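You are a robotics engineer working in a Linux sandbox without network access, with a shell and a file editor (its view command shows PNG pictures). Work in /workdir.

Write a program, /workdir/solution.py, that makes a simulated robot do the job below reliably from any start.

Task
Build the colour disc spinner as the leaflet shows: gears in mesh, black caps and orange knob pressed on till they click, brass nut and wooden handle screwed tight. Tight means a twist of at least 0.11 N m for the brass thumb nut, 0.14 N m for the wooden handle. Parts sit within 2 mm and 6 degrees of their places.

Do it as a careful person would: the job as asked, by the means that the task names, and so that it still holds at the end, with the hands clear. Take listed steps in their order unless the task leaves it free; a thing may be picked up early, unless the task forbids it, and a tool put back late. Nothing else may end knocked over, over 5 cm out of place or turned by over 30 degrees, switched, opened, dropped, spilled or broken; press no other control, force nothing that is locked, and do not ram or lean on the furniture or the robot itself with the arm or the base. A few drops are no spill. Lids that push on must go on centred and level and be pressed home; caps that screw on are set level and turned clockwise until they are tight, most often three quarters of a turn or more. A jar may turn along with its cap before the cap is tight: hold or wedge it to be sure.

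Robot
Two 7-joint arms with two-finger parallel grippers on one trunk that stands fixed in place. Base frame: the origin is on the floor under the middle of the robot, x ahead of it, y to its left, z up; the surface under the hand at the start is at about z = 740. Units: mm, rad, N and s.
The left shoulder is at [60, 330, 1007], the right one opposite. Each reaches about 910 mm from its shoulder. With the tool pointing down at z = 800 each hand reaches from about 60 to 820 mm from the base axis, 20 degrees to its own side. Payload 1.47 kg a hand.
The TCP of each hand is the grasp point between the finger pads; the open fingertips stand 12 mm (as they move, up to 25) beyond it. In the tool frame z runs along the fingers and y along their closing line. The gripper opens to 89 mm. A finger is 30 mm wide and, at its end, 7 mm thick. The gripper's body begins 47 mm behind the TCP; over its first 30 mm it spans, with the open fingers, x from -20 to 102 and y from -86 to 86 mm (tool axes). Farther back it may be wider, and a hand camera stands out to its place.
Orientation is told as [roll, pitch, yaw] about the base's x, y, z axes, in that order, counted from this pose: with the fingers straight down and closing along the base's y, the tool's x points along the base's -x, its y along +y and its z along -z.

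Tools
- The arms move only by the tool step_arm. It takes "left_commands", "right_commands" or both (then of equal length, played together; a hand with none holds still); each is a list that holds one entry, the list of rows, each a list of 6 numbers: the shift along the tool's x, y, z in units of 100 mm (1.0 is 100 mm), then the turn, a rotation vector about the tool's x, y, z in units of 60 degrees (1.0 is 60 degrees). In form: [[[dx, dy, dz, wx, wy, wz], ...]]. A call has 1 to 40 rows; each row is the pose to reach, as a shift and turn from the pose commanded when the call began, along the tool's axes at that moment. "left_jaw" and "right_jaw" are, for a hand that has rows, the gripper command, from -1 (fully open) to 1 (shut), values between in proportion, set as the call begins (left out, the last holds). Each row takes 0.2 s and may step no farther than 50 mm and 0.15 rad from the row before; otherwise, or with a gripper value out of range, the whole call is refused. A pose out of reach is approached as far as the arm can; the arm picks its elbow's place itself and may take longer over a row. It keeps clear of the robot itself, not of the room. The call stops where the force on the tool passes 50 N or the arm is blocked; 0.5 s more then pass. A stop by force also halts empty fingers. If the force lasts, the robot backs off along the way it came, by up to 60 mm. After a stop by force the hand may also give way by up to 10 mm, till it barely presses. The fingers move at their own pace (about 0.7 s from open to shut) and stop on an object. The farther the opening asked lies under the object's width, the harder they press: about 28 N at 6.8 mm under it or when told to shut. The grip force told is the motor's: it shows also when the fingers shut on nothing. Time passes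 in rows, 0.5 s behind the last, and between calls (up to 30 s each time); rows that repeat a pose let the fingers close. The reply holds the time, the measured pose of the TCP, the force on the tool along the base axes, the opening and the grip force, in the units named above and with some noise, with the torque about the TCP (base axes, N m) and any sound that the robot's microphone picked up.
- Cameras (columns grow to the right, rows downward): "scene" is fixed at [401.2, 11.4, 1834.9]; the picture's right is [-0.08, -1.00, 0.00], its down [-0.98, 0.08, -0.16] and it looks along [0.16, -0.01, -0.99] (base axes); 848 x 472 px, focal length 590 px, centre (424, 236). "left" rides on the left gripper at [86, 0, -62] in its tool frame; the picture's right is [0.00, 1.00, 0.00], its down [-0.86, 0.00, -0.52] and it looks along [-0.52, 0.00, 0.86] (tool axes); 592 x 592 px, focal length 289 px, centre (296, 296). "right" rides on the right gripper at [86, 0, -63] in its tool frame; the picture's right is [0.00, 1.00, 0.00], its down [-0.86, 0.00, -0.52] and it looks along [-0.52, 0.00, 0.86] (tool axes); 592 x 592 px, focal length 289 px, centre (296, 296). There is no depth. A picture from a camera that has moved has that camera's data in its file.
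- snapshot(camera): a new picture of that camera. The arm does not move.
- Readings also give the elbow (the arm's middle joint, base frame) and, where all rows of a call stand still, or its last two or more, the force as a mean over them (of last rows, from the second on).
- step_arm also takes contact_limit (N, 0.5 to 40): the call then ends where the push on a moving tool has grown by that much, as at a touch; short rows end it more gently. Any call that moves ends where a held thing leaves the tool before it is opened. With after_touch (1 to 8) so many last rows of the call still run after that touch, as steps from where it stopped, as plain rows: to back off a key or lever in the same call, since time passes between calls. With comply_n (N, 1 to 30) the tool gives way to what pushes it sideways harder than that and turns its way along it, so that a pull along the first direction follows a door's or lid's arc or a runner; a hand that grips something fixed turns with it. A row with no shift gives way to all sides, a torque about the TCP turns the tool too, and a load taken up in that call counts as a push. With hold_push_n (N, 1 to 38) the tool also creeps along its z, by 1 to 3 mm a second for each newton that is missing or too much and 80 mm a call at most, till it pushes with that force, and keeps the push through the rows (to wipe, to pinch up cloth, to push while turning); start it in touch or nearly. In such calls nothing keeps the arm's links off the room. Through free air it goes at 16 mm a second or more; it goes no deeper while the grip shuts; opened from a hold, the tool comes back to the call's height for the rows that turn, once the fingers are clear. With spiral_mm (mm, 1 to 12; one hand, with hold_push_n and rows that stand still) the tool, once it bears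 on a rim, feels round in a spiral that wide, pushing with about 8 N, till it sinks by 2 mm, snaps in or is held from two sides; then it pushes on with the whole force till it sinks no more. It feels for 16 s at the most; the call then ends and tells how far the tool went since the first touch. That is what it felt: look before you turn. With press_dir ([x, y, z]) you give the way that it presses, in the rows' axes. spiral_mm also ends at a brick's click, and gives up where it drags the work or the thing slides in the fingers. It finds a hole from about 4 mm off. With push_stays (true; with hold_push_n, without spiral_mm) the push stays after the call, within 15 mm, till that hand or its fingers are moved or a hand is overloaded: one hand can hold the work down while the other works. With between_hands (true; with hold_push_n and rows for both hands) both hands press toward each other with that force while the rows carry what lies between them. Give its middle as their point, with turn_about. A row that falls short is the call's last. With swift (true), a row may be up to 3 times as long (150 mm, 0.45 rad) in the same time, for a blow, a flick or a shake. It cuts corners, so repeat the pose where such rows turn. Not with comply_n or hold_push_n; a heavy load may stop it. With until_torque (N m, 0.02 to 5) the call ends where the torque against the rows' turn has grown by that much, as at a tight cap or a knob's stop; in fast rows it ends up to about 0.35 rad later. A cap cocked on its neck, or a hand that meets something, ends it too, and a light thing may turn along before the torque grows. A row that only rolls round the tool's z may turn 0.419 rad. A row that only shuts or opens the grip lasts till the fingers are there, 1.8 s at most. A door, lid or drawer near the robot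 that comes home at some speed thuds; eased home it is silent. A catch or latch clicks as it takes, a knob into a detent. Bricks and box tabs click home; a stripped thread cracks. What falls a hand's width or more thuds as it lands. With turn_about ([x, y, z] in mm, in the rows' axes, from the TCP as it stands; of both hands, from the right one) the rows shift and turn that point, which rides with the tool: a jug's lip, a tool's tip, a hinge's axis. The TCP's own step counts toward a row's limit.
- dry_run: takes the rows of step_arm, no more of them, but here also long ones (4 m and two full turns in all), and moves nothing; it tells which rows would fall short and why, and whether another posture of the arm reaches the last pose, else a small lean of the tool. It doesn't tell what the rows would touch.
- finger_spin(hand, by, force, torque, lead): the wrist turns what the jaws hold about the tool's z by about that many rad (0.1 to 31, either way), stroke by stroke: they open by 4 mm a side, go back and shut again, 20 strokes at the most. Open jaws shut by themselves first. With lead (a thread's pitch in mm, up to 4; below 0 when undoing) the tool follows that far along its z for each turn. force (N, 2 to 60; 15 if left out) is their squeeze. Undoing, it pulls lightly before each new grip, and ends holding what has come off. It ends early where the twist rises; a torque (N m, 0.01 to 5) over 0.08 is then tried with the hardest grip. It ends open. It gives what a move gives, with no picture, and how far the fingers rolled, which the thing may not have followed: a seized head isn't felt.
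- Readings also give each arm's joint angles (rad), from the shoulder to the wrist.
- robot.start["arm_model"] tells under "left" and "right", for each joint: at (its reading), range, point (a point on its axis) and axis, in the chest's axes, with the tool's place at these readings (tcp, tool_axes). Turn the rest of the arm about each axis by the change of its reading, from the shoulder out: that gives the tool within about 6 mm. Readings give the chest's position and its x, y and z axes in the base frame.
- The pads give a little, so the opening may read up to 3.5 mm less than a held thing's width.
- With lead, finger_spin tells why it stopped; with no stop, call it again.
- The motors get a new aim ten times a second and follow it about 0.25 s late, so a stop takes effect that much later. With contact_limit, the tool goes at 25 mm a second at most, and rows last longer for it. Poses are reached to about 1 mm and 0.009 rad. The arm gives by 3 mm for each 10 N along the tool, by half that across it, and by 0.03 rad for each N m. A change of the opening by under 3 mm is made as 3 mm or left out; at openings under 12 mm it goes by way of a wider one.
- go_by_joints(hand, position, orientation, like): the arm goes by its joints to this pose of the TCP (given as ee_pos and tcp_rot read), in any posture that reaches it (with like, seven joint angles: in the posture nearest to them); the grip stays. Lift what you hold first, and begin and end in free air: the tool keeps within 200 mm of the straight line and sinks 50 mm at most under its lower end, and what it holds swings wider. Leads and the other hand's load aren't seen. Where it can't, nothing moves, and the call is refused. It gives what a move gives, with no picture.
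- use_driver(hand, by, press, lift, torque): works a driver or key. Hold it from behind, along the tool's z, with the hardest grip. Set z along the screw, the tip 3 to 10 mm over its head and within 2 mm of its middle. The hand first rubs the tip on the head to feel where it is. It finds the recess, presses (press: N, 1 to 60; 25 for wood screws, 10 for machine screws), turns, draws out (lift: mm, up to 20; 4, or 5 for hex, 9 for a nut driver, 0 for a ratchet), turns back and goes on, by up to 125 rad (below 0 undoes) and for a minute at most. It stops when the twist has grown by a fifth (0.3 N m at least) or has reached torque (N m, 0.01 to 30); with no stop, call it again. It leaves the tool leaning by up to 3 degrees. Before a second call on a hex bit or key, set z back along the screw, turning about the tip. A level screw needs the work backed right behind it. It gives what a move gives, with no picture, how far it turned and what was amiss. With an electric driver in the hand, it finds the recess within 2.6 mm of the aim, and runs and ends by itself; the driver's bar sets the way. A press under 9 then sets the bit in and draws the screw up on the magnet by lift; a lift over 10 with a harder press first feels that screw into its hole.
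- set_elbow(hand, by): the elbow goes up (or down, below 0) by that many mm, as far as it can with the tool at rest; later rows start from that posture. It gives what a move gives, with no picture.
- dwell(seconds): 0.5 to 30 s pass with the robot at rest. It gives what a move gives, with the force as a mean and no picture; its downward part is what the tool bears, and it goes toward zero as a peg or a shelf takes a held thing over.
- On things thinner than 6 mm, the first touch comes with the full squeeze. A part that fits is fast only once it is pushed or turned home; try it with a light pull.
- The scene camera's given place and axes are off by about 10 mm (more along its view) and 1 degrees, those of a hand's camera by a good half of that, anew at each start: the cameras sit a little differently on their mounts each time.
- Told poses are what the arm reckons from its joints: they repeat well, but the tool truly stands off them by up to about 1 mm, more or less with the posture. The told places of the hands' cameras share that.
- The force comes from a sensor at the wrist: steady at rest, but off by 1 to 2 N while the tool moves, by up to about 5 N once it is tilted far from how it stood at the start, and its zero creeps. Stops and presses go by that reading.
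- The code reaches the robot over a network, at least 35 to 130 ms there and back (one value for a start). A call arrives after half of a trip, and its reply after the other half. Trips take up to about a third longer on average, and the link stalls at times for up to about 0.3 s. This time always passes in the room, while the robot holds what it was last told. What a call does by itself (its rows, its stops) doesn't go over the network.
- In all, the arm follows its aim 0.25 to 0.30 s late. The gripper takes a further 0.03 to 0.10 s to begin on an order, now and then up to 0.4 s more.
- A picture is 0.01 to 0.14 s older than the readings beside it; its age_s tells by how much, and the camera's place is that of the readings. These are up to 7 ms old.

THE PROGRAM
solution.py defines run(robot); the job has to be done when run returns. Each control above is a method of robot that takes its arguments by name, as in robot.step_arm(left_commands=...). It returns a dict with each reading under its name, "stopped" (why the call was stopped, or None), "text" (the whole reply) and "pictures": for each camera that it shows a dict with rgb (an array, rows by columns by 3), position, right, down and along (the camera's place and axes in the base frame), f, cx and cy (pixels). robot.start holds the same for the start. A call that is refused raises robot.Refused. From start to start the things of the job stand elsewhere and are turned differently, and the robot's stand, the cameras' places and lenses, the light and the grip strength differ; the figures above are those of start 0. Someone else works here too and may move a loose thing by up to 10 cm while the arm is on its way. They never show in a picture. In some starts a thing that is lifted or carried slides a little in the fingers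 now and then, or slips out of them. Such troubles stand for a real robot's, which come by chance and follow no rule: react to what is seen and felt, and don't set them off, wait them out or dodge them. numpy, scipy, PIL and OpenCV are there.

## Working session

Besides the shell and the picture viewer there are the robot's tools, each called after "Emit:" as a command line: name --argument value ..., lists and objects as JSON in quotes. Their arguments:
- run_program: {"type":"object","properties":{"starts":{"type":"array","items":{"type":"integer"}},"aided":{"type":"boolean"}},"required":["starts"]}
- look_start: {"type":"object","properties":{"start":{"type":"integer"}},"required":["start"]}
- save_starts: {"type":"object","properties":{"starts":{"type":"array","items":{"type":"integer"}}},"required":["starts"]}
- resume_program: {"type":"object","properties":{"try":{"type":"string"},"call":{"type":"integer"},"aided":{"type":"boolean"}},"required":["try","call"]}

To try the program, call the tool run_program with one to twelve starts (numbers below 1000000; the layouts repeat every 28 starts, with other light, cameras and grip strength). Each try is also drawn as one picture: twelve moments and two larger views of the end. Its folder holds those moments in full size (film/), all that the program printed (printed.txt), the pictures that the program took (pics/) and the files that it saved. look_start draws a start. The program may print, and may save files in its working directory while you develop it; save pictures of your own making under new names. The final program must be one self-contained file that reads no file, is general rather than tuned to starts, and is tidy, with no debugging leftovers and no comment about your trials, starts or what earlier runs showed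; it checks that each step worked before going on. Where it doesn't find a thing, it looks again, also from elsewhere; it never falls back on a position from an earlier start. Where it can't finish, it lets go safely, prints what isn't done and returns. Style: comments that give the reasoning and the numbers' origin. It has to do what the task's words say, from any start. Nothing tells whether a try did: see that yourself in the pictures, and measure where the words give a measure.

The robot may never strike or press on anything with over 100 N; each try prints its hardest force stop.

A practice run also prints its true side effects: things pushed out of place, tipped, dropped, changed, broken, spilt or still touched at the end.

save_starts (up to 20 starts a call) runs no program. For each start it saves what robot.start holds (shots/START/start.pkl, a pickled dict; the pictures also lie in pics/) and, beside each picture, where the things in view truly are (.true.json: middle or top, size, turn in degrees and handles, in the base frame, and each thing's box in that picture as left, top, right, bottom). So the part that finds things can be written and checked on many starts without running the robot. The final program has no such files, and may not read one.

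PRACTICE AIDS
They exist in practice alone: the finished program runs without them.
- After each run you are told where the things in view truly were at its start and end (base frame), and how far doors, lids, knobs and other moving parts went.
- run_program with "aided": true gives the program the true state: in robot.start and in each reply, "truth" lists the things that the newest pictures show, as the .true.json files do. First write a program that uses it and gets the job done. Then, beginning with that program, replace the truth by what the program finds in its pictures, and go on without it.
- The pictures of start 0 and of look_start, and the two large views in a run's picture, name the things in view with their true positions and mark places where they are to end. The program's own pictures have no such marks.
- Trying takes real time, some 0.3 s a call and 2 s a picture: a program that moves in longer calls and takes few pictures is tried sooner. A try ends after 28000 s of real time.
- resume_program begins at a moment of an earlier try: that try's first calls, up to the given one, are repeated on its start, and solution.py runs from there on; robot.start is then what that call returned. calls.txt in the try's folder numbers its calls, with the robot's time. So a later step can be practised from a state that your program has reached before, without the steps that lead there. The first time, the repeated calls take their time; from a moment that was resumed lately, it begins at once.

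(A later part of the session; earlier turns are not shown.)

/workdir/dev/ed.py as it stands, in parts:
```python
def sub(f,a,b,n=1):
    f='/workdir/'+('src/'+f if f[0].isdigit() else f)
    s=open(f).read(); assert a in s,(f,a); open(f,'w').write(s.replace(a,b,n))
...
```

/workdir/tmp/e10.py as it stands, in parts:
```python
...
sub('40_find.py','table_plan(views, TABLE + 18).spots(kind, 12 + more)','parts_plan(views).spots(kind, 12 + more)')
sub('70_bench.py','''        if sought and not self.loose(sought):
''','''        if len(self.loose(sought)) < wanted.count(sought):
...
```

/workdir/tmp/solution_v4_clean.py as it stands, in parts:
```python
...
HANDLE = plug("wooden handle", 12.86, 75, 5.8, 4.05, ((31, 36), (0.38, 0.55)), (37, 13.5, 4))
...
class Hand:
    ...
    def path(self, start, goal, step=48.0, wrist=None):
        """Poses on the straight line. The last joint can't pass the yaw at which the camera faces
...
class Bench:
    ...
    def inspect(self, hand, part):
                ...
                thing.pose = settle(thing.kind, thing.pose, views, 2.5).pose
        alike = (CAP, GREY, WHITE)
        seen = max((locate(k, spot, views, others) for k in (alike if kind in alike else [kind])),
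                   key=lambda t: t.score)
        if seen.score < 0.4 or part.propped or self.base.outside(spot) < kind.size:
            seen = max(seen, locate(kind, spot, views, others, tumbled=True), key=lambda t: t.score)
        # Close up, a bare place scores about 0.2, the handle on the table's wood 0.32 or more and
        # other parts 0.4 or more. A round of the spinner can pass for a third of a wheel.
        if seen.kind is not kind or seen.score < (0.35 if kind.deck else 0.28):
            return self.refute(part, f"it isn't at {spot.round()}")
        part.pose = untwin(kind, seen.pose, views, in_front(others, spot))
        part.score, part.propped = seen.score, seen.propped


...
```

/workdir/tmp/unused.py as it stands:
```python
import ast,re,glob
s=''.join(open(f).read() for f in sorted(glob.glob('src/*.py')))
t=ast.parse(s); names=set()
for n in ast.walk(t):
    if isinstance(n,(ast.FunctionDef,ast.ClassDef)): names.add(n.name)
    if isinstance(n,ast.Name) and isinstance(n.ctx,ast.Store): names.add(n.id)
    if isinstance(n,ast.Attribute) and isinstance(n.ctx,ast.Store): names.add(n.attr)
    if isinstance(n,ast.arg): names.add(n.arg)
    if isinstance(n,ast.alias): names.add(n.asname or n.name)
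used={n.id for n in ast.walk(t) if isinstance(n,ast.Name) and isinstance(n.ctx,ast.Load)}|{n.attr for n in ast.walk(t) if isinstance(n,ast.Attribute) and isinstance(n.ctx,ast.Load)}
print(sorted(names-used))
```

```bash
cd /workdir; cat > tmp/p3.py <<'EOF'
import sys; sys.path.insert(0,'dev')
from ed import *
sub('70_bench.py','''        if seen.kind is not kind or seen.score < (0.35 if kind.deck else 0.28):
''','''        least = 0.24 if kind is HANDLE else 0.35 if kind.deck else 0.28
        if seen.kind is not kind or seen.score < least:
''')
EOF
python3 tmp/p3.py; cat src/*.py > solution.py; python -m py_compile solution.py; awk 'length>100' solution.py; python3 tmp/unused.py; diff tmp/solution_v4_clean.py solution.py; cp solution.py tmp/solution_v5_clean.py; cp -r src tmp/src_v5; sed -n 1,45p solution.py
```

```text
['_', '__matmul__', 'run']
961c961,962
<     there are enough good ones. refuted: finds that a close look didn't bear out; they come last."""
---
>     there are enough good ones. refuted: finds that a close look didn't bear out; they come last.
>     So does a knob on the shirt, whose hem has the knob's colour and width."""
966a968,969
>         part.score -= sum(0.15 for t in things
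>                           if kind is KNOB and t.kind is SHIRT and t.outside(part.middle) < 5)
1684c1687,1688
<         if seen.kind is not kind or seen.score < (0.35 if kind.deck else 0.28):
---
>         least = 0.24 if kind is HANDLE else 0.35 if kind.deck else 0.28
>         if seen.kind is not kind or seen.score < least:
1926c1930,1931
<         way = min(slab.distance(pose @ points).min() for points in cloud) + self.leeway(slab)
---
>         gap = min(slab.distance(pose @ points).min() for points in cloud)
>         way = gap + self.leeway(slab)
1933a1939
>         slab.pose = slab.pose.shifted(-out * max((pose.p - hand.pose.p) @ out - gap, 0))
"""Builds the colour disc spinner in the leaflet's order.

The hand cameras photograph the table, and the known shapes of the parts are fitted to the
pictures' edges and colours. The base is brought within easy reach. Each part is then looked at
closely, taken (and stood up on the table first if it lies), and aimed at its pin from a picture
that shows both. It is felt onto the pin, pressed till it clicks or screwed till the wrist feels
the twist, and checked before the next step begins. What has slipped or been moved is sought anew.
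"""

from contextlib import contextmanager, suppress
from functools import cache, cached_property, partial
from itertools import product

import cv2
import numpy as np
from scipy import ndimage
from scipy.spatial.transform import Rotation

# ---------------------------------------------------------------------------------------------
# Geometry. Lengths are in mm; angles are in rad unless a name or a comment says degrees.
# ---------------------------------------------------------------------------------------------

X, Y, UP = np.eye(3)
DEG = np.pi / 180
TABLE = 740.0


def vec(*numbers):
    return np.array(numbers, float)


def norm(v):
    return np.linalg.norm(v, axis=-1)


def unit(v):
    return v / np.maximum(norm(v), 1e-12)[..., None]


def flat(v):
    return v * vec(1, 1, 0)


def at_height(p, z):
    return vec(p[0], p[1], z)
```

Emit:
run_program --starts '[227,228,229,230,231,232,233,234,254]'

```text
start 227: the program ran to its end; ended at 925 s after 338 calls; force stops 0; side effects: none; picture: runs/036_start227/film.png
truly, at the start (base frame, mm): spinner base middle [597.0, 92.0, 793.0], turned -24.0 degrees; short white spacer middle [576.0, 264.0, 761.0], turned 50.0 degrees; short white spacer middle [528.0, 418.0, 761.0], turned 64.0 degrees; tall grey spacer middle [615.0, 452.0, 766.0], turned -45.0 degrees; yellow double gear middle [665.0, 293.0, 771.0], turned -91.0 degrees; green pinion middle [515.0, 267.0, 787.0], turned -111.0 degrees; red crank gear middle [722.0, 433.0, 767.0], turned 143.0 degrees; rainbow disc middle [660.0, -188.0, 763.0], turned -83.0 degrees; black axle cap middle [511.0, -175.0, 763.0], turned 86.0 degrees; black axle cap middle [739.0, -266.0, 763.0], turned 111.0 degrees; orange crank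 knob middle [646.0, -342.0, 764.0], turned -125.0 degrees; brass thumb nut middle [582.0, -337.0, 763.0], turned -101.0 degrees; wooden handle middle [543.0, -83.0, 753.0], turned -87.0 degrees; gear parts board middle [615.0, 354.0, 748.0], turned -91.0 degrees; disc parts board middle [626.0, -233.0, 748.0], turned -83.0 degrees; orange t-shirt middle [645.0, 605.0, 746.0], its own corners (two of the hem, then the upper outer ends) [[811.0, 729.0, 742.0], [478.0, 729.0, 742.0], [576.0, 626.0, 745.0], [713.0, 622.0, 745.0]], the middle of its top edge [645.0, 705.0, 746.0], 49% lying open
truly, at the end (base frame, mm): spinner base middle [370.0, -1.0, 793.0], turned 89.0 degrees; short white spacer middle [371.0, 81.0, 767.0], turned 12.0 degrees; yellow double gear middle [370.0, 27.0, 787.0], turned -114.0 degrees; green pinion middle [371.0, 81.0, 803.0], turned -167.0 degrees; red crank gear middle [369.0, -36.0, 793.0], turned -176.0 degrees; rainbow disc middle [371.0, 81.0, 827.0], turned -77.0 degrees; black axle cap middle [370.0, -36.0, 810.0], turned 152.0 degrees; black axle cap middle [370.0, 27.0, 810.0], turned -128.0 degrees; orange crank knob middle [401.0, -34.0, 805.0], turned -149.0 degrees; brass thumb nut middle [371.0, 82.0, 843.0], turned 9.0 degrees; wooden handle middle [369.0, -123.0, 800.0], turned 122.0 degrees; disc parts board middle [626.0, -233.0, 748.0], turned -83.0 degrees; gear parts board middle [615.0, 354.0, 748.0], turned -91.0 degrees; blue cloth middle [611.0, -458.0, 766.0], its own corners [[733.0, -455.0, 745.0], [625.0, -495.0, 745.0], [490.0, -485.0, 764.0], [623.0, -465.0, 792.0]], 20% lying open; grey tray middle [635.0, -485.0, 752.0], turned -180.0 degrees
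The spinner is built.

start 228: the program ran to its end; ended at 1358 s after 545 calls; force stops 0; side effects: none; picture: runs/036_start228/film.png
truly, at the start (base frame, mm): spinner base middle [647.0, 15.0, 793.0], turned 14.0 degrees; short white spacer middle [784.0, 309.0, 750.0], turned 71.0 degrees; short white spacer middle [627.0, 265.0, 761.0], turned -135.0 degrees; tall grey spacer middle [669.0, 180.0, 766.0], turned 45.0 degrees; yellow double gear middle [754.0, 218.0, 771.0], turned 102.0 degrees; green pinion middle [573.0, 455.0, 760.0], turned -175.0 degrees; red crank gear middle [686.0, 389.0, 767.0], turned -96.0 degrees; rainbow disc middle [731.0, -269.0, 763.0], turned -161.0 degrees; black axle cap middle [560.0, -354.0, 747.0], turned -23.0 degrees; black axle cap middle [578.0, -234.0, 763.0], turned -83.0 degrees; orange crank knob middle [621.0, -274.0, 764.0], turned -176.0 degrees; brass thumb nut middle [533.0, -300.0, 747.0], turned -94.0 degrees; wooden handle middle [801.0, -415.0, 753.0], turned -84.0 degrees; disc parts board middle [680.0, -288.0, 748.0], turned -90.0 degrees; gear parts board middle [664.0, 288.0, 748.0], turned -88.0 degrees
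truly, at the end (base frame, mm): spinner base middle [400.0, 1.0, 793.0], turned 91.0 degrees; short white spacer middle [398.0, 83.0, 767.0], turned -164.0 degrees; yellow double gear middle [399.0, 29.0, 787.0], turned 77.0 degrees; green pinion middle [399.0, 84.0, 803.0], turned -4.0 degrees; red crank gear middle [400.0, -34.0, 793.0], turned -178.0 degrees; rainbow disc middle [399.0, 84.0, 827.0], turned -94.0 degrees; black axle cap middle [401.0, -34.0, 810.0], turned 13.0 degrees; black axle cap middle [399.0, 29.0, 810.0], turned -5.0 degrees; orange crank knob middle [432.0, -33.0, 805.0], turned -68.0 degrees; brass thumb nut middle [398.0, 84.0, 843.0], turned -35.0 degrees; wooden handle middle [402.0, -121.0, 800.0], turned -122.0 degrees; gear parts board middle [644.0, 289.0, 748.0], turned -89.0 degrees; disc parts board middle [680.0, -288.0, 748.0], turned -90.0 degrees; blue cloth middle [661.0, -530.0, 765.0], its own corners [[783.0, -526.0, 745.0], [676.0, -567.0, 745.0], [543.0, -563.0, 759.0], [673.0, -538.0, 793.0]], 20% lying open; grey tray middle [685.0, -558.0, 752.0], turned 180.0 degrees; orange t-shirt middle [695.0, 555.0, 746.0], its own corners (two of the hem, then the upper outer ends) [[861.0, 679.0, 742.0], [528.0, 679.0, 742.0], [626.0, 576.0, 745.0], [763.0, 572.0, 745.0]], the middle of its top edge [695.0, 655.0, 746.0], 49% lying open
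brass nut on the long axle: it slipped out of the fingers
The spinner is built.

start 229: the program ran to its end; ended at 1186 s after 445 calls; force stops 0; side effects: none; picture: runs/036_start229/film.png
truly, at the start (base frame, mm): spinner base middle [557.0, -93.0, 793.0], turned -3.0 degrees; short white spacer middle [623.0, 191.0, 761.0], turned -104.0 degrees; short white spacer middle [555.0, 193.0, 761.0], turned -149.0 degrees; tall grey spacer middle [760.0, 106.0, 750.0], turned -89.0 degrees; yellow double gear middle [669.0, 80.0, 769.0], turned 85.0 degrees; green pinion middle [560.0, 289.0, 787.0], turned 79.0 degrees; red crank gear middle [664.0, 283.0, 767.0], turned 76.0 degrees; rainbow disc middle [675.0, -336.0, 763.0], turned -83.0 degrees; black axle cap middle [559.0, -340.0, 763.0], turned 158.0 degrees; black axle cap middle [556.0, -224.0, 747.0], turned -72.0 degrees; orange crank knob middle [667.0, -432.0, 764.0], turned 144.0 degrees; brass thumb nut middle [710.0, -417.0, 763.0], turned -150.0 degrees; wooden handle middle [746.0, -481.0, 769.0], turned 39.0 degrees; gear parts board middle [632.0, 203.0, 748.0], turned -90.0 degrees; blue cloth middle [611.0, -608.0, 766.0], its own corners [[733.0, -605.0, 745.0], [626.0, -645.0, 745.0], [490.0, -635.0, 764.0], [623.0, -615.0, 792.0]], 20% lying open
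truly, at the end (base frame, mm): spinner base middle [383.0, -2.0, 793.0], turned 90.0 degrees; short white spacer middle [383.0, 81.0, 767.0], turned -21.0 degrees; yellow double gear middle [383.0, 27.0, 787.0], turned 133.0 degrees; green pinion middle [383.0, 81.0, 803.0], turned 68.0 degrees; red crank gear middle [383.0, -37.0, 793.0], turned 0.0 degrees; rainbow disc middle [383.0, 80.0, 827.0], turned 68.0 degrees; black axle cap middle [383.0, 26.0, 810.0], turned -79.0 degrees; black axle cap middle [383.0, -37.0, 810.0], turned -124.0 degrees; orange crank knob middle [351.0, -37.0, 805.0], turned -19.0 degrees; brass thumb nut middle [383.0, 81.0, 843.0], turned 18.0 degrees; wooden handle middle [383.0, -124.0, 800.0], turned -40.0 degrees; gear parts board middle [632.0, 203.0, 748.0], turned -90.0 degrees; disc parts board middle [640.0, -380.0, 748.0], turned -83.0 degrees; orange t-shirt middle [645.0, 455.0, 746.0], its own corners (two of the hem, then the upper outer ends) [[811.0, 579.0, 742.0], [478.0, 579.0, 742.0], [576.0, 476.0, 745.0], [713.0, 472.0, 745.0]], the middle of its top edge [645.0, 555.0, 746.0], 49% lying open; blue cloth middle [611.0, -608.0, 766.0], its own corners [[733.0, -605.0, 745.0], [626.0, -645.0, 745.0], [490.0, -635.0, 764.0], [623.0, -615.0, 792.0]], 20% lying open
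tall grey spacer on the first axle: it doesn't look as expected from over the grasp
tall grey spacer on the first axle: it isn't at [760. 105. 750.]
The spinner is built.

start 230: the program ran to its end; ended at 1154 s after 469 calls; force stops 0; side effects: none; picture: runs/036_start230/film.png
truly, at the start (base frame, mm): spinner base middle [602.0, -141.0, 793.0], turned 13.0 degrees; short white spacer middle [544.0, 281.0, 745.0], turned -18.0 degrees; short white spacer middle [566.0, 203.0, 750.0], turned 119.0 degrees; tall grey spacer middle [644.0, 296.0, 766.0], turned 107.0 degrees; yellow double gear middle [692.0, 96.0, 771.0], turned -62.0 degrees; green pinion middle [503.0, 81.0, 755.0], turned 75.0 degrees; red crank gear middle [743.0, 264.0, 767.0], turned -37.0 degrees; rainbow disc middle [714.0, -349.0, 763.0], turned -89.0 degrees; black axle cap middle [526.0, -313.0, 747.0], turned -114.0 degrees; black axle cap middle [568.0, -399.0, 763.0], turned 142.0 degrees; orange crank knob middle [577.0, -460.0, 764.0], turned 122.0 degrees; brass thumb nut middle [688.0, -485.0, 763.0], turned 97.0 degrees; wooden handle middle [549.0, -501.0, 753.0], turned -154.0 degrees; disc parts board middle [675.0, -390.0, 748.0], turned -89.0 degrees; blue cloth middle [661.0, -611.0, 766.0], its own corners [[783.0, -605.0, 745.0], [676.0, -647.0, 745.0], [540.0, -640.0, 764.0], [673.0, -617.0, 792.0]], 20% lying open; grey tray middle [686.0, -637.0, 752.0], turned -179.0 degrees
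truly, at the end (base frame, mm): spinner base middle [344.0, 0.0, 793.0], turned 90.0 degrees; short white spacer middle [344.0, 82.0, 767.0], turned 90.0 degrees; yellow double gear middle [344.0, 28.0, 787.0], turned -114.0 degrees; green pinion middle [344.0, 83.0, 803.0], turned 136.0 degrees; red crank gear middle [344.0, -35.0, 793.0], turned -175.0 degrees; rainbow disc middle [344.0, 83.0, 827.0], turned -44.0 degrees; black axle cap middle [344.0, -35.0, 810.0], turned -28.0 degrees; black axle cap middle [344.0, 28.0, 810.0], turned -50.0 degrees; orange crank knob middle [376.0, -32.0, 805.0], turned 136.0 degrees; brass thumb nut middle [344.0, 83.0, 843.0], turned -164.0 degrees; wooden handle middle [345.0, -122.0, 800.0], turned -105.0 degrees; gear parts board middle [687.0, 193.0, 748.0], turned -90.0 degrees; disc parts board middle [675.0, -390.0, 748.0], turned -89.0 degrees; orange t-shirt middle [695.0, 455.0, 746.0], its own corners (two of the hem, then the upper outer ends) [[861.0, 579.0, 742.0], [529.0, 579.0, 742.0], [626.0, 476.0, 745.0], [764.0, 471.0, 745.0]], the middle of its top edge [695.0, 555.0, 746.0], 49% lying open
yellow double gear on the middle axle: it has slid by 3 mm in the fingers
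red crank gear on the first axle: it has slid by 6 mm in the fingers
orange knob on the crank pin: the right hand was stopped on its way: stopped in row 19 (right hand): the held thing left the tool; the commanded pose is now the measured one
The spinner is built.

start 231: the program ran to its end; ended at 1251 s after 505 calls; force stops 0; side effects: none; picture: runs/036_start231/film.png
truly, at the start (base frame, mm): spinner base middle [618.0, -5.0, 793.0], turned -154.0 degrees; short white spacer middle [655.0, 324.0, 761.0], turned 14.0 degrees; short white spacer middle [822.0, 206.0, 745.0], turned -129.0 degrees; tall grey spacer middle [628.0, 409.0, 766.0], turned 100.0 degrees; yellow double gear middle [697.0, 219.0, 771.0], turned -100.0 degrees; green pinion middle [528.0, 413.0, 755.0], turned 88.0 degrees; red crank gear middle [755.0, 382.0, 767.0], turned 96.0 degrees; rainbow disc middle [764.0, -226.0, 763.0], turned -178.0 degrees; black axle cap middle [695.0, -366.0, 763.0], turned 176.0 degrees; black axle cap middle [596.0, -420.0, 749.0], turned 7.0 degrees; orange crank knob middle [689.0, -425.0, 748.0], turned -86.0 degrees; brass thumb nut middle [592.0, -326.0, 763.0], turned 51.0 degrees; wooden handle middle [779.0, -331.0, 769.0], turned -165.0 degrees; disc parts board middle [680.0, -288.0, 748.0], turned -90.0 degrees
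truly, at the end (base frame, mm): spinner base middle [397.0, -1.0, 793.0], turned 91.0 degrees; short white spacer middle [396.0, 82.0, 767.0], turned 145.0 degrees; yellow double gear middle [397.0, 28.0, 787.0], turned -25.0 degrees; green pinion middle [396.0, 82.0, 803.0], turned 86.0 degrees; red crank gear middle [398.0, -36.0, 793.0], turned -9.0 degrees; rainbow disc middle [396.0, 81.0, 827.0], turned -94.0 degrees; black axle cap middle [397.0, 28.0, 810.0], turned -77.0 degrees; black axle cap middle [397.0, -36.0, 810.0], turned 177.0 degrees; orange crank knob middle [366.0, -31.0, 805.0], turned 139.0 degrees; brass thumb nut middle [396.0, 82.0, 843.0], turned -155.0 degrees; wooden handle middle [398.0, -123.0, 800.0], turned 173.0 degrees; gear parts board middle [664.0, 302.0, 748.0], turned -94.0 degrees; disc parts board middle [682.0, -268.0, 748.0], turned -91.0 degrees; blue cloth middle [661.0, -508.0, 766.0], its own corners [[783.0, -505.0, 745.0], [676.0, -545.0, 745.0], [540.0, -535.0, 764.0], [673.0, -515.0, 792.0]], 20% lying open; grey tray middle [685.0, -535.0, 752.0], turned -180.0 degrees; orange t-shirt middle [695.0, 555.0, 746.0], its own corners (two of the hem, then the upper outer ends) [[861.0, 679.0, 742.0], [528.0, 679.0, 742.0], [626.0, 576.0, 745.0], [763.0, 572.0, 745.0]], the middle of its top edge [695.0, 655.0, 746.0], 49% lying open
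The spinner is built.

start 232: the program ran to its end; ended at 1228 s after 472 calls; force stops 0; side effects: none; picture: runs/036_start232/film.png
truly, at the start (base frame, mm): spinner base middle [568.0, -42.0, 793.0], turned -87.0 degrees; short white spacer middle [565.0, 323.0, 761.0], turned -90.0 degrees; short white spacer middle [506.0, 272.0, 750.0], turned -86.0 degrees; tall grey spacer middle [770.0, 245.0, 750.0], turned -86.0 degrees; yellow double gear middle [705.0, 151.0, 771.0], turned -118.0 degrees; green pinion middle [459.0, 339.0, 756.0], turned 91.0 degrees; red crank gear middle [653.0, 300.0, 767.0], turned -30.0 degrees; rainbow disc middle [693.0, -292.0, 763.0], turned 3.0 degrees; black axle cap middle [569.0, -423.0, 763.0], turned -135.0 degrees; black axle cap middle [493.0, -330.0, 747.0], turned -170.0 degrees; orange crank knob middle [722.0, -426.0, 764.0], turned 47.0 degrees; brass thumb nut middle [493.0, -269.0, 747.0], turned 71.0 degrees; wooden handle middle [470.0, -453.0, 753.0], turned -130.0 degrees; disc parts board middle [633.0, -340.0, 748.0], turned -95.0 degrees; gear parts board middle [630.0, 238.0, 748.0], turned -90.0 degrees
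truly, at the end (base frame, mm): spinner base middle [384.0, -1.0, 793.0], turned 91.0 degrees; short white spacer middle [383.0, 81.0, 767.0], turned -100.0 degrees; yellow double gear middle [384.0, 27.0, 787.0], turned -81.0 degrees; green pinion middle [383.0, 82.0, 803.0], turned 139.0 degrees; red crank gear middle [385.0, -36.0, 793.0], turned -10.0 degrees; rainbow disc middle [383.0, 82.0, 827.0], turned 47.0 degrees; black axle cap middle [384.0, 27.0, 810.0], turned -12.0 degrees; black axle cap middle [385.0, -36.0, 810.0], turned -104.0 degrees; orange crank knob middle [354.0, -31.0, 805.0], turned -19.0 degrees; brass thumb nut middle [383.0, 81.0, 843.0], turned -164.0 degrees; wooden handle middle [387.0, -123.0, 800.0], turned 164.0 degrees; gear parts board middle [630.0, 238.0, 748.0], turned -90.0 degrees; disc parts board middle [633.0, -340.0, 748.0], turned -95.0 degrees; orange t-shirt middle [645.0, 505.0, 746.0], its own corners (two of the hem, then the upper outer ends) [[811.0, 629.0, 742.0], [478.0, 629.0, 742.0], [576.0, 526.0, 745.0], [713.0, 522.0, 745.0]], the middle of its top edge [645.0, 605.0, 746.0], 49% lying open; blue cloth middle [611.0, -558.0, 766.0], its own corners [[733.0, -555.0, 745.0], [626.0, -595.0, 745.0], [490.0, -585.0, 764.0], [623.0, -565.0, 792.0]], 20% lying open; grey tray middle [635.0, -585.0, 752.0], turned -180.0 degrees
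The spinner is built.

start 233: the program ran to its end; ended at 1287 s after 511 calls; force stops 0; side effects: none; picture: runs/036_start233/film.png
truly, at the start (base frame, mm): spinner base middle [578.0, -139.0, 793.0], turned -179.0 degrees; short white spacer middle [609.0, 349.0, 761.0], turned -177.0 degrees; short white spacer middle [614.0, 252.0, 761.0], turned -52.0 degrees; tall grey spacer middle [670.0, 190.0, 766.0], turned 168.0 degrees; yellow double gear middle [774.0, 177.0, 771.0], turned 89.0 degrees; green pinion middle [695.0, 127.0, 787.0], turned 106.0 degrees; red crank gear middle [733.0, 312.0, 767.0], turned 171.0 degrees; rainbow disc middle [734.0, -300.0, 763.0], turned -36.0 degrees; black axle cap middle [661.0, -406.0, 763.0], turned -43.0 degrees; black axle cap middle [621.0, -341.0, 763.0], turned 133.0 degrees; orange crank knob middle [529.0, -466.0, 748.0], turned -179.0 degrees; brass thumb nut middle [658.0, -467.0, 753.0], turned -178.0 degrees; wooden handle middle [596.0, -262.0, 769.0], turned -2.0 degrees; disc parts board middle [680.0, -338.0, 748.0], turned -90.0 degrees
truly, at the end (base frame, mm): spinner base middle [400.0, 0.0, 793.0], turned 90.0 degrees; short white spacer middle [401.0, 82.0, 767.0], turned -61.0 degrees; yellow double gear middle [400.0, 28.0, 787.0], turned -54.0 degrees; green pinion middle [401.0, 82.0, 803.0], turned -137.0 degrees; red crank gear middle [399.0, -35.0, 793.0], turned -176.0 degrees; rainbow disc middle [401.0, 82.0, 827.0], turned 132.0 degrees; black axle cap middle [400.0, 28.0, 810.0], turned 125.0 degrees; black axle cap middle [400.0, -35.0, 810.0], turned -115.0 degrees; orange crank knob middle [431.0, -33.0, 805.0], turned -84.0 degrees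; brass thumb nut middle [400.0, 82.0, 843.0], turned 142.0 degrees; wooden handle middle [399.0, -122.0, 800.0], turned 82.0 degrees; gear parts board middle [680.0, 238.0, 748.0], turned -90.0 degrees; disc parts board middle [680.0, -338.0, 748.0], turned -90.0 degrees; orange t-shirt middle [695.0, 505.0, 746.0], its own corners (two of the hem, then the upper outer ends) [[861.0, 629.0, 742.0], [528.0, 629.0, 742.0], [626.0, 526.0, 745.0], [763.0, 522.0, 745.0]], the middle of its top edge [695.0, 605.0, 746.0], 49% lying open; blue cloth middle [661.0, -559.0, 766.0], its own corners [[783.0, -555.0, 745.0], [676.0, -595.0, 745.0], [540.0, -586.0, 764.0], [673.0, -565.0, 792.0]], 20% lying open
wooden handle on the stud: it slipped out of the fingers
wooden handle on the stud: the right hand was stopped on its way: stopped in row 11 (right hand): the held thing left the tool; the commanded pose is now the measured one
The spinner is built.

start 234: the program ran to its end; ended at 956 s after 372 calls; force stops 0; side effects: none; picture: runs/036_start234/film.png
truly, at the start (base frame, mm): spinner base middle [638.0, 96.0, 793.0], turned 168.0 degrees; short white spacer middle [586.0, 541.0, 745.0], turned -30.0 degrees; short white spacer middle [613.0, 379.0, 761.0], turned -94.0 degrees; tall grey spacer middle [646.0, 539.0, 750.0], turned -39.0 degrees; yellow double gear middle [758.0, 301.0, 771.0], turned 16.0 degrees; green pinion middle [614.0, 451.0, 787.0], turned -173.0 degrees; red crank gear middle [588.0, 300.0, 767.0], turned -180.0 degrees; rainbow disc middle [717.0, -132.0, 763.0], turned -94.0 degrees; black axle cap middle [589.0, -67.0, 763.0], turned 97.0 degrees; black axle cap middle [577.0, -132.0, 763.0], turned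 -124.0 degrees; orange crank knob middle [639.0, -293.0, 756.0], turned 177.0 degrees; brass thumb nut middle [758.0, -268.0, 763.0], turned -44.0 degrees; wooden handle middle [624.0, -149.0, 769.0], turned -157.0 degrees; disc parts board middle [674.0, -169.0, 748.0], turned -94.0 degrees
truly, at the end (base frame, mm): spinner base middle [400.0, 0.0, 793.0], turned 89.0 degrees; short white spacer middle [401.0, 82.0, 767.0], turned -157.0 degrees; yellow double gear middle [400.0, 28.0, 787.0], turned 52.0 degrees; green pinion middle [401.0, 82.0, 803.0], turned 130.0 degrees; red crank gear middle [400.0, -35.0, 793.0], turned 177.0 degrees; rainbow disc middle [401.0, 82.0, 827.0], turned 40.0 degrees; black axle cap middle [400.0, 28.0, 810.0], turned 145.0 degrees; black axle cap middle [400.0, -35.0, 810.0], turned -73.0 degrees; orange crank knob middle [432.0, -37.0, 805.0], turned -87.0 degrees; brass thumb nut middle [401.0, 82.0, 843.0], turned 7.0 degrees; wooden handle middle [399.0, -122.0, 800.0], turned -59.0 degrees; blue cloth middle [661.0, -409.0, 766.0], its own corners [[783.0, -405.0, 745.0], [675.0, -445.0, 745.0], [540.0, -435.0, 764.0], [673.0, -415.0, 792.0]], 20% lying open; disc parts board middle [674.0, -169.0, 748.0], turned -94.0 degrees; gear parts board middle [678.0, 382.0, 748.0], turned -93.0 degrees; grey tray middle [685.0, -435.0, 752.0], turned 180.0 degrees
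wooden handle on the stud: it isn't at [ 623. -149.  769.]
The spinner is built.

start 254: the program ran to its end; ended at 1107 s after 444 calls; force stops 0; side effects: none; picture: runs/036_start254/film.png
truly, at the start (base frame, mm): spinner base middle [670.0, -46.0, 793.0], turned 110.0 degrees; short white spacer middle [543.0, 325.0, 745.0], turned 55.0 degrees; short white spacer middle [573.0, 285.0, 761.0], turned 33.0 degrees; tall grey spacer middle [696.0, 185.0, 766.0], turned -117.0 degrees; yellow double gear middle [766.0, 184.0, 771.0], turned 3.0 degrees; green pinion middle [608.0, 155.0, 787.0], turned 45.0 degrees; red crank gear middle [686.0, 344.0, 767.0], turned -93.0 degrees; rainbow disc middle [720.0, -298.0, 763.0], turned -90.0 degrees; black axle cap middle [585.0, -230.0, 763.0], turned -172.0 degrees; black axle cap middle [684.0, -377.0, 763.0], turned -176.0 degrees; orange crank knob middle [777.0, -468.0, 748.0], turned -103.0 degrees; brass thumb nut middle [715.0, -446.0, 763.0], turned -19.0 degrees; wooden handle middle [666.0, -446.0, 769.0], turned 59.0 degrees; gear parts board middle [680.0, 238.0, 748.0], turned -90.0 degrees
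truly, at the end (base frame, mm): spinner base middle [400.0, -1.0, 793.0], turned 91.0 degrees; short white spacer middle [399.0, 81.0, 767.0], turned 4.0 degrees; yellow double gear middle [400.0, 27.0, 787.0], turned -100.0 degrees; green pinion middle [399.0, 81.0, 803.0], turned -6.0 degrees; red crank gear middle [400.0, -36.0, 793.0], turned -2.0 degrees; rainbow disc middle [399.0, 81.0, 827.0], turned -6.0 degrees; black axle cap middle [400.0, -36.0, 810.0], turned -90.0 degrees; black axle cap middle [399.0, 27.0, 810.0], turned -24.0 degrees; orange crank knob middle [368.0, -35.0, 805.0], turned -132.0 degrees; brass thumb nut middle [399.0, 81.0, 843.0], turned 44.0 degrees; wooden handle middle [401.0, -123.0, 800.0], turned -59.0 degrees; gear parts board middle [680.0, 238.0, 748.0], turned -90.0 degrees; disc parts board middle [681.0, -317.0, 748.0], turned -90.0 degrees; orange t-shirt middle [695.0, 505.0, 746.0], its own corners (two of the hem, then the upper outer ends) [[861.0, 629.0, 742.0], [528.0, 629.0, 742.0], [626.0, 526.0, 745.0], [763.0, 522.0, 745.0]], the middle of its top edge [695.0, 605.0, 746.0], 49% lying open; blue cloth middle [661.0, -580.0, 765.0], its own corners [[783.0, -576.0, 745.0], [676.0, -616.0, 745.0], [542.0, -613.0, 759.0], [673.0, -587.0, 793.0]], 20% lying open
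The spinner is built.
```

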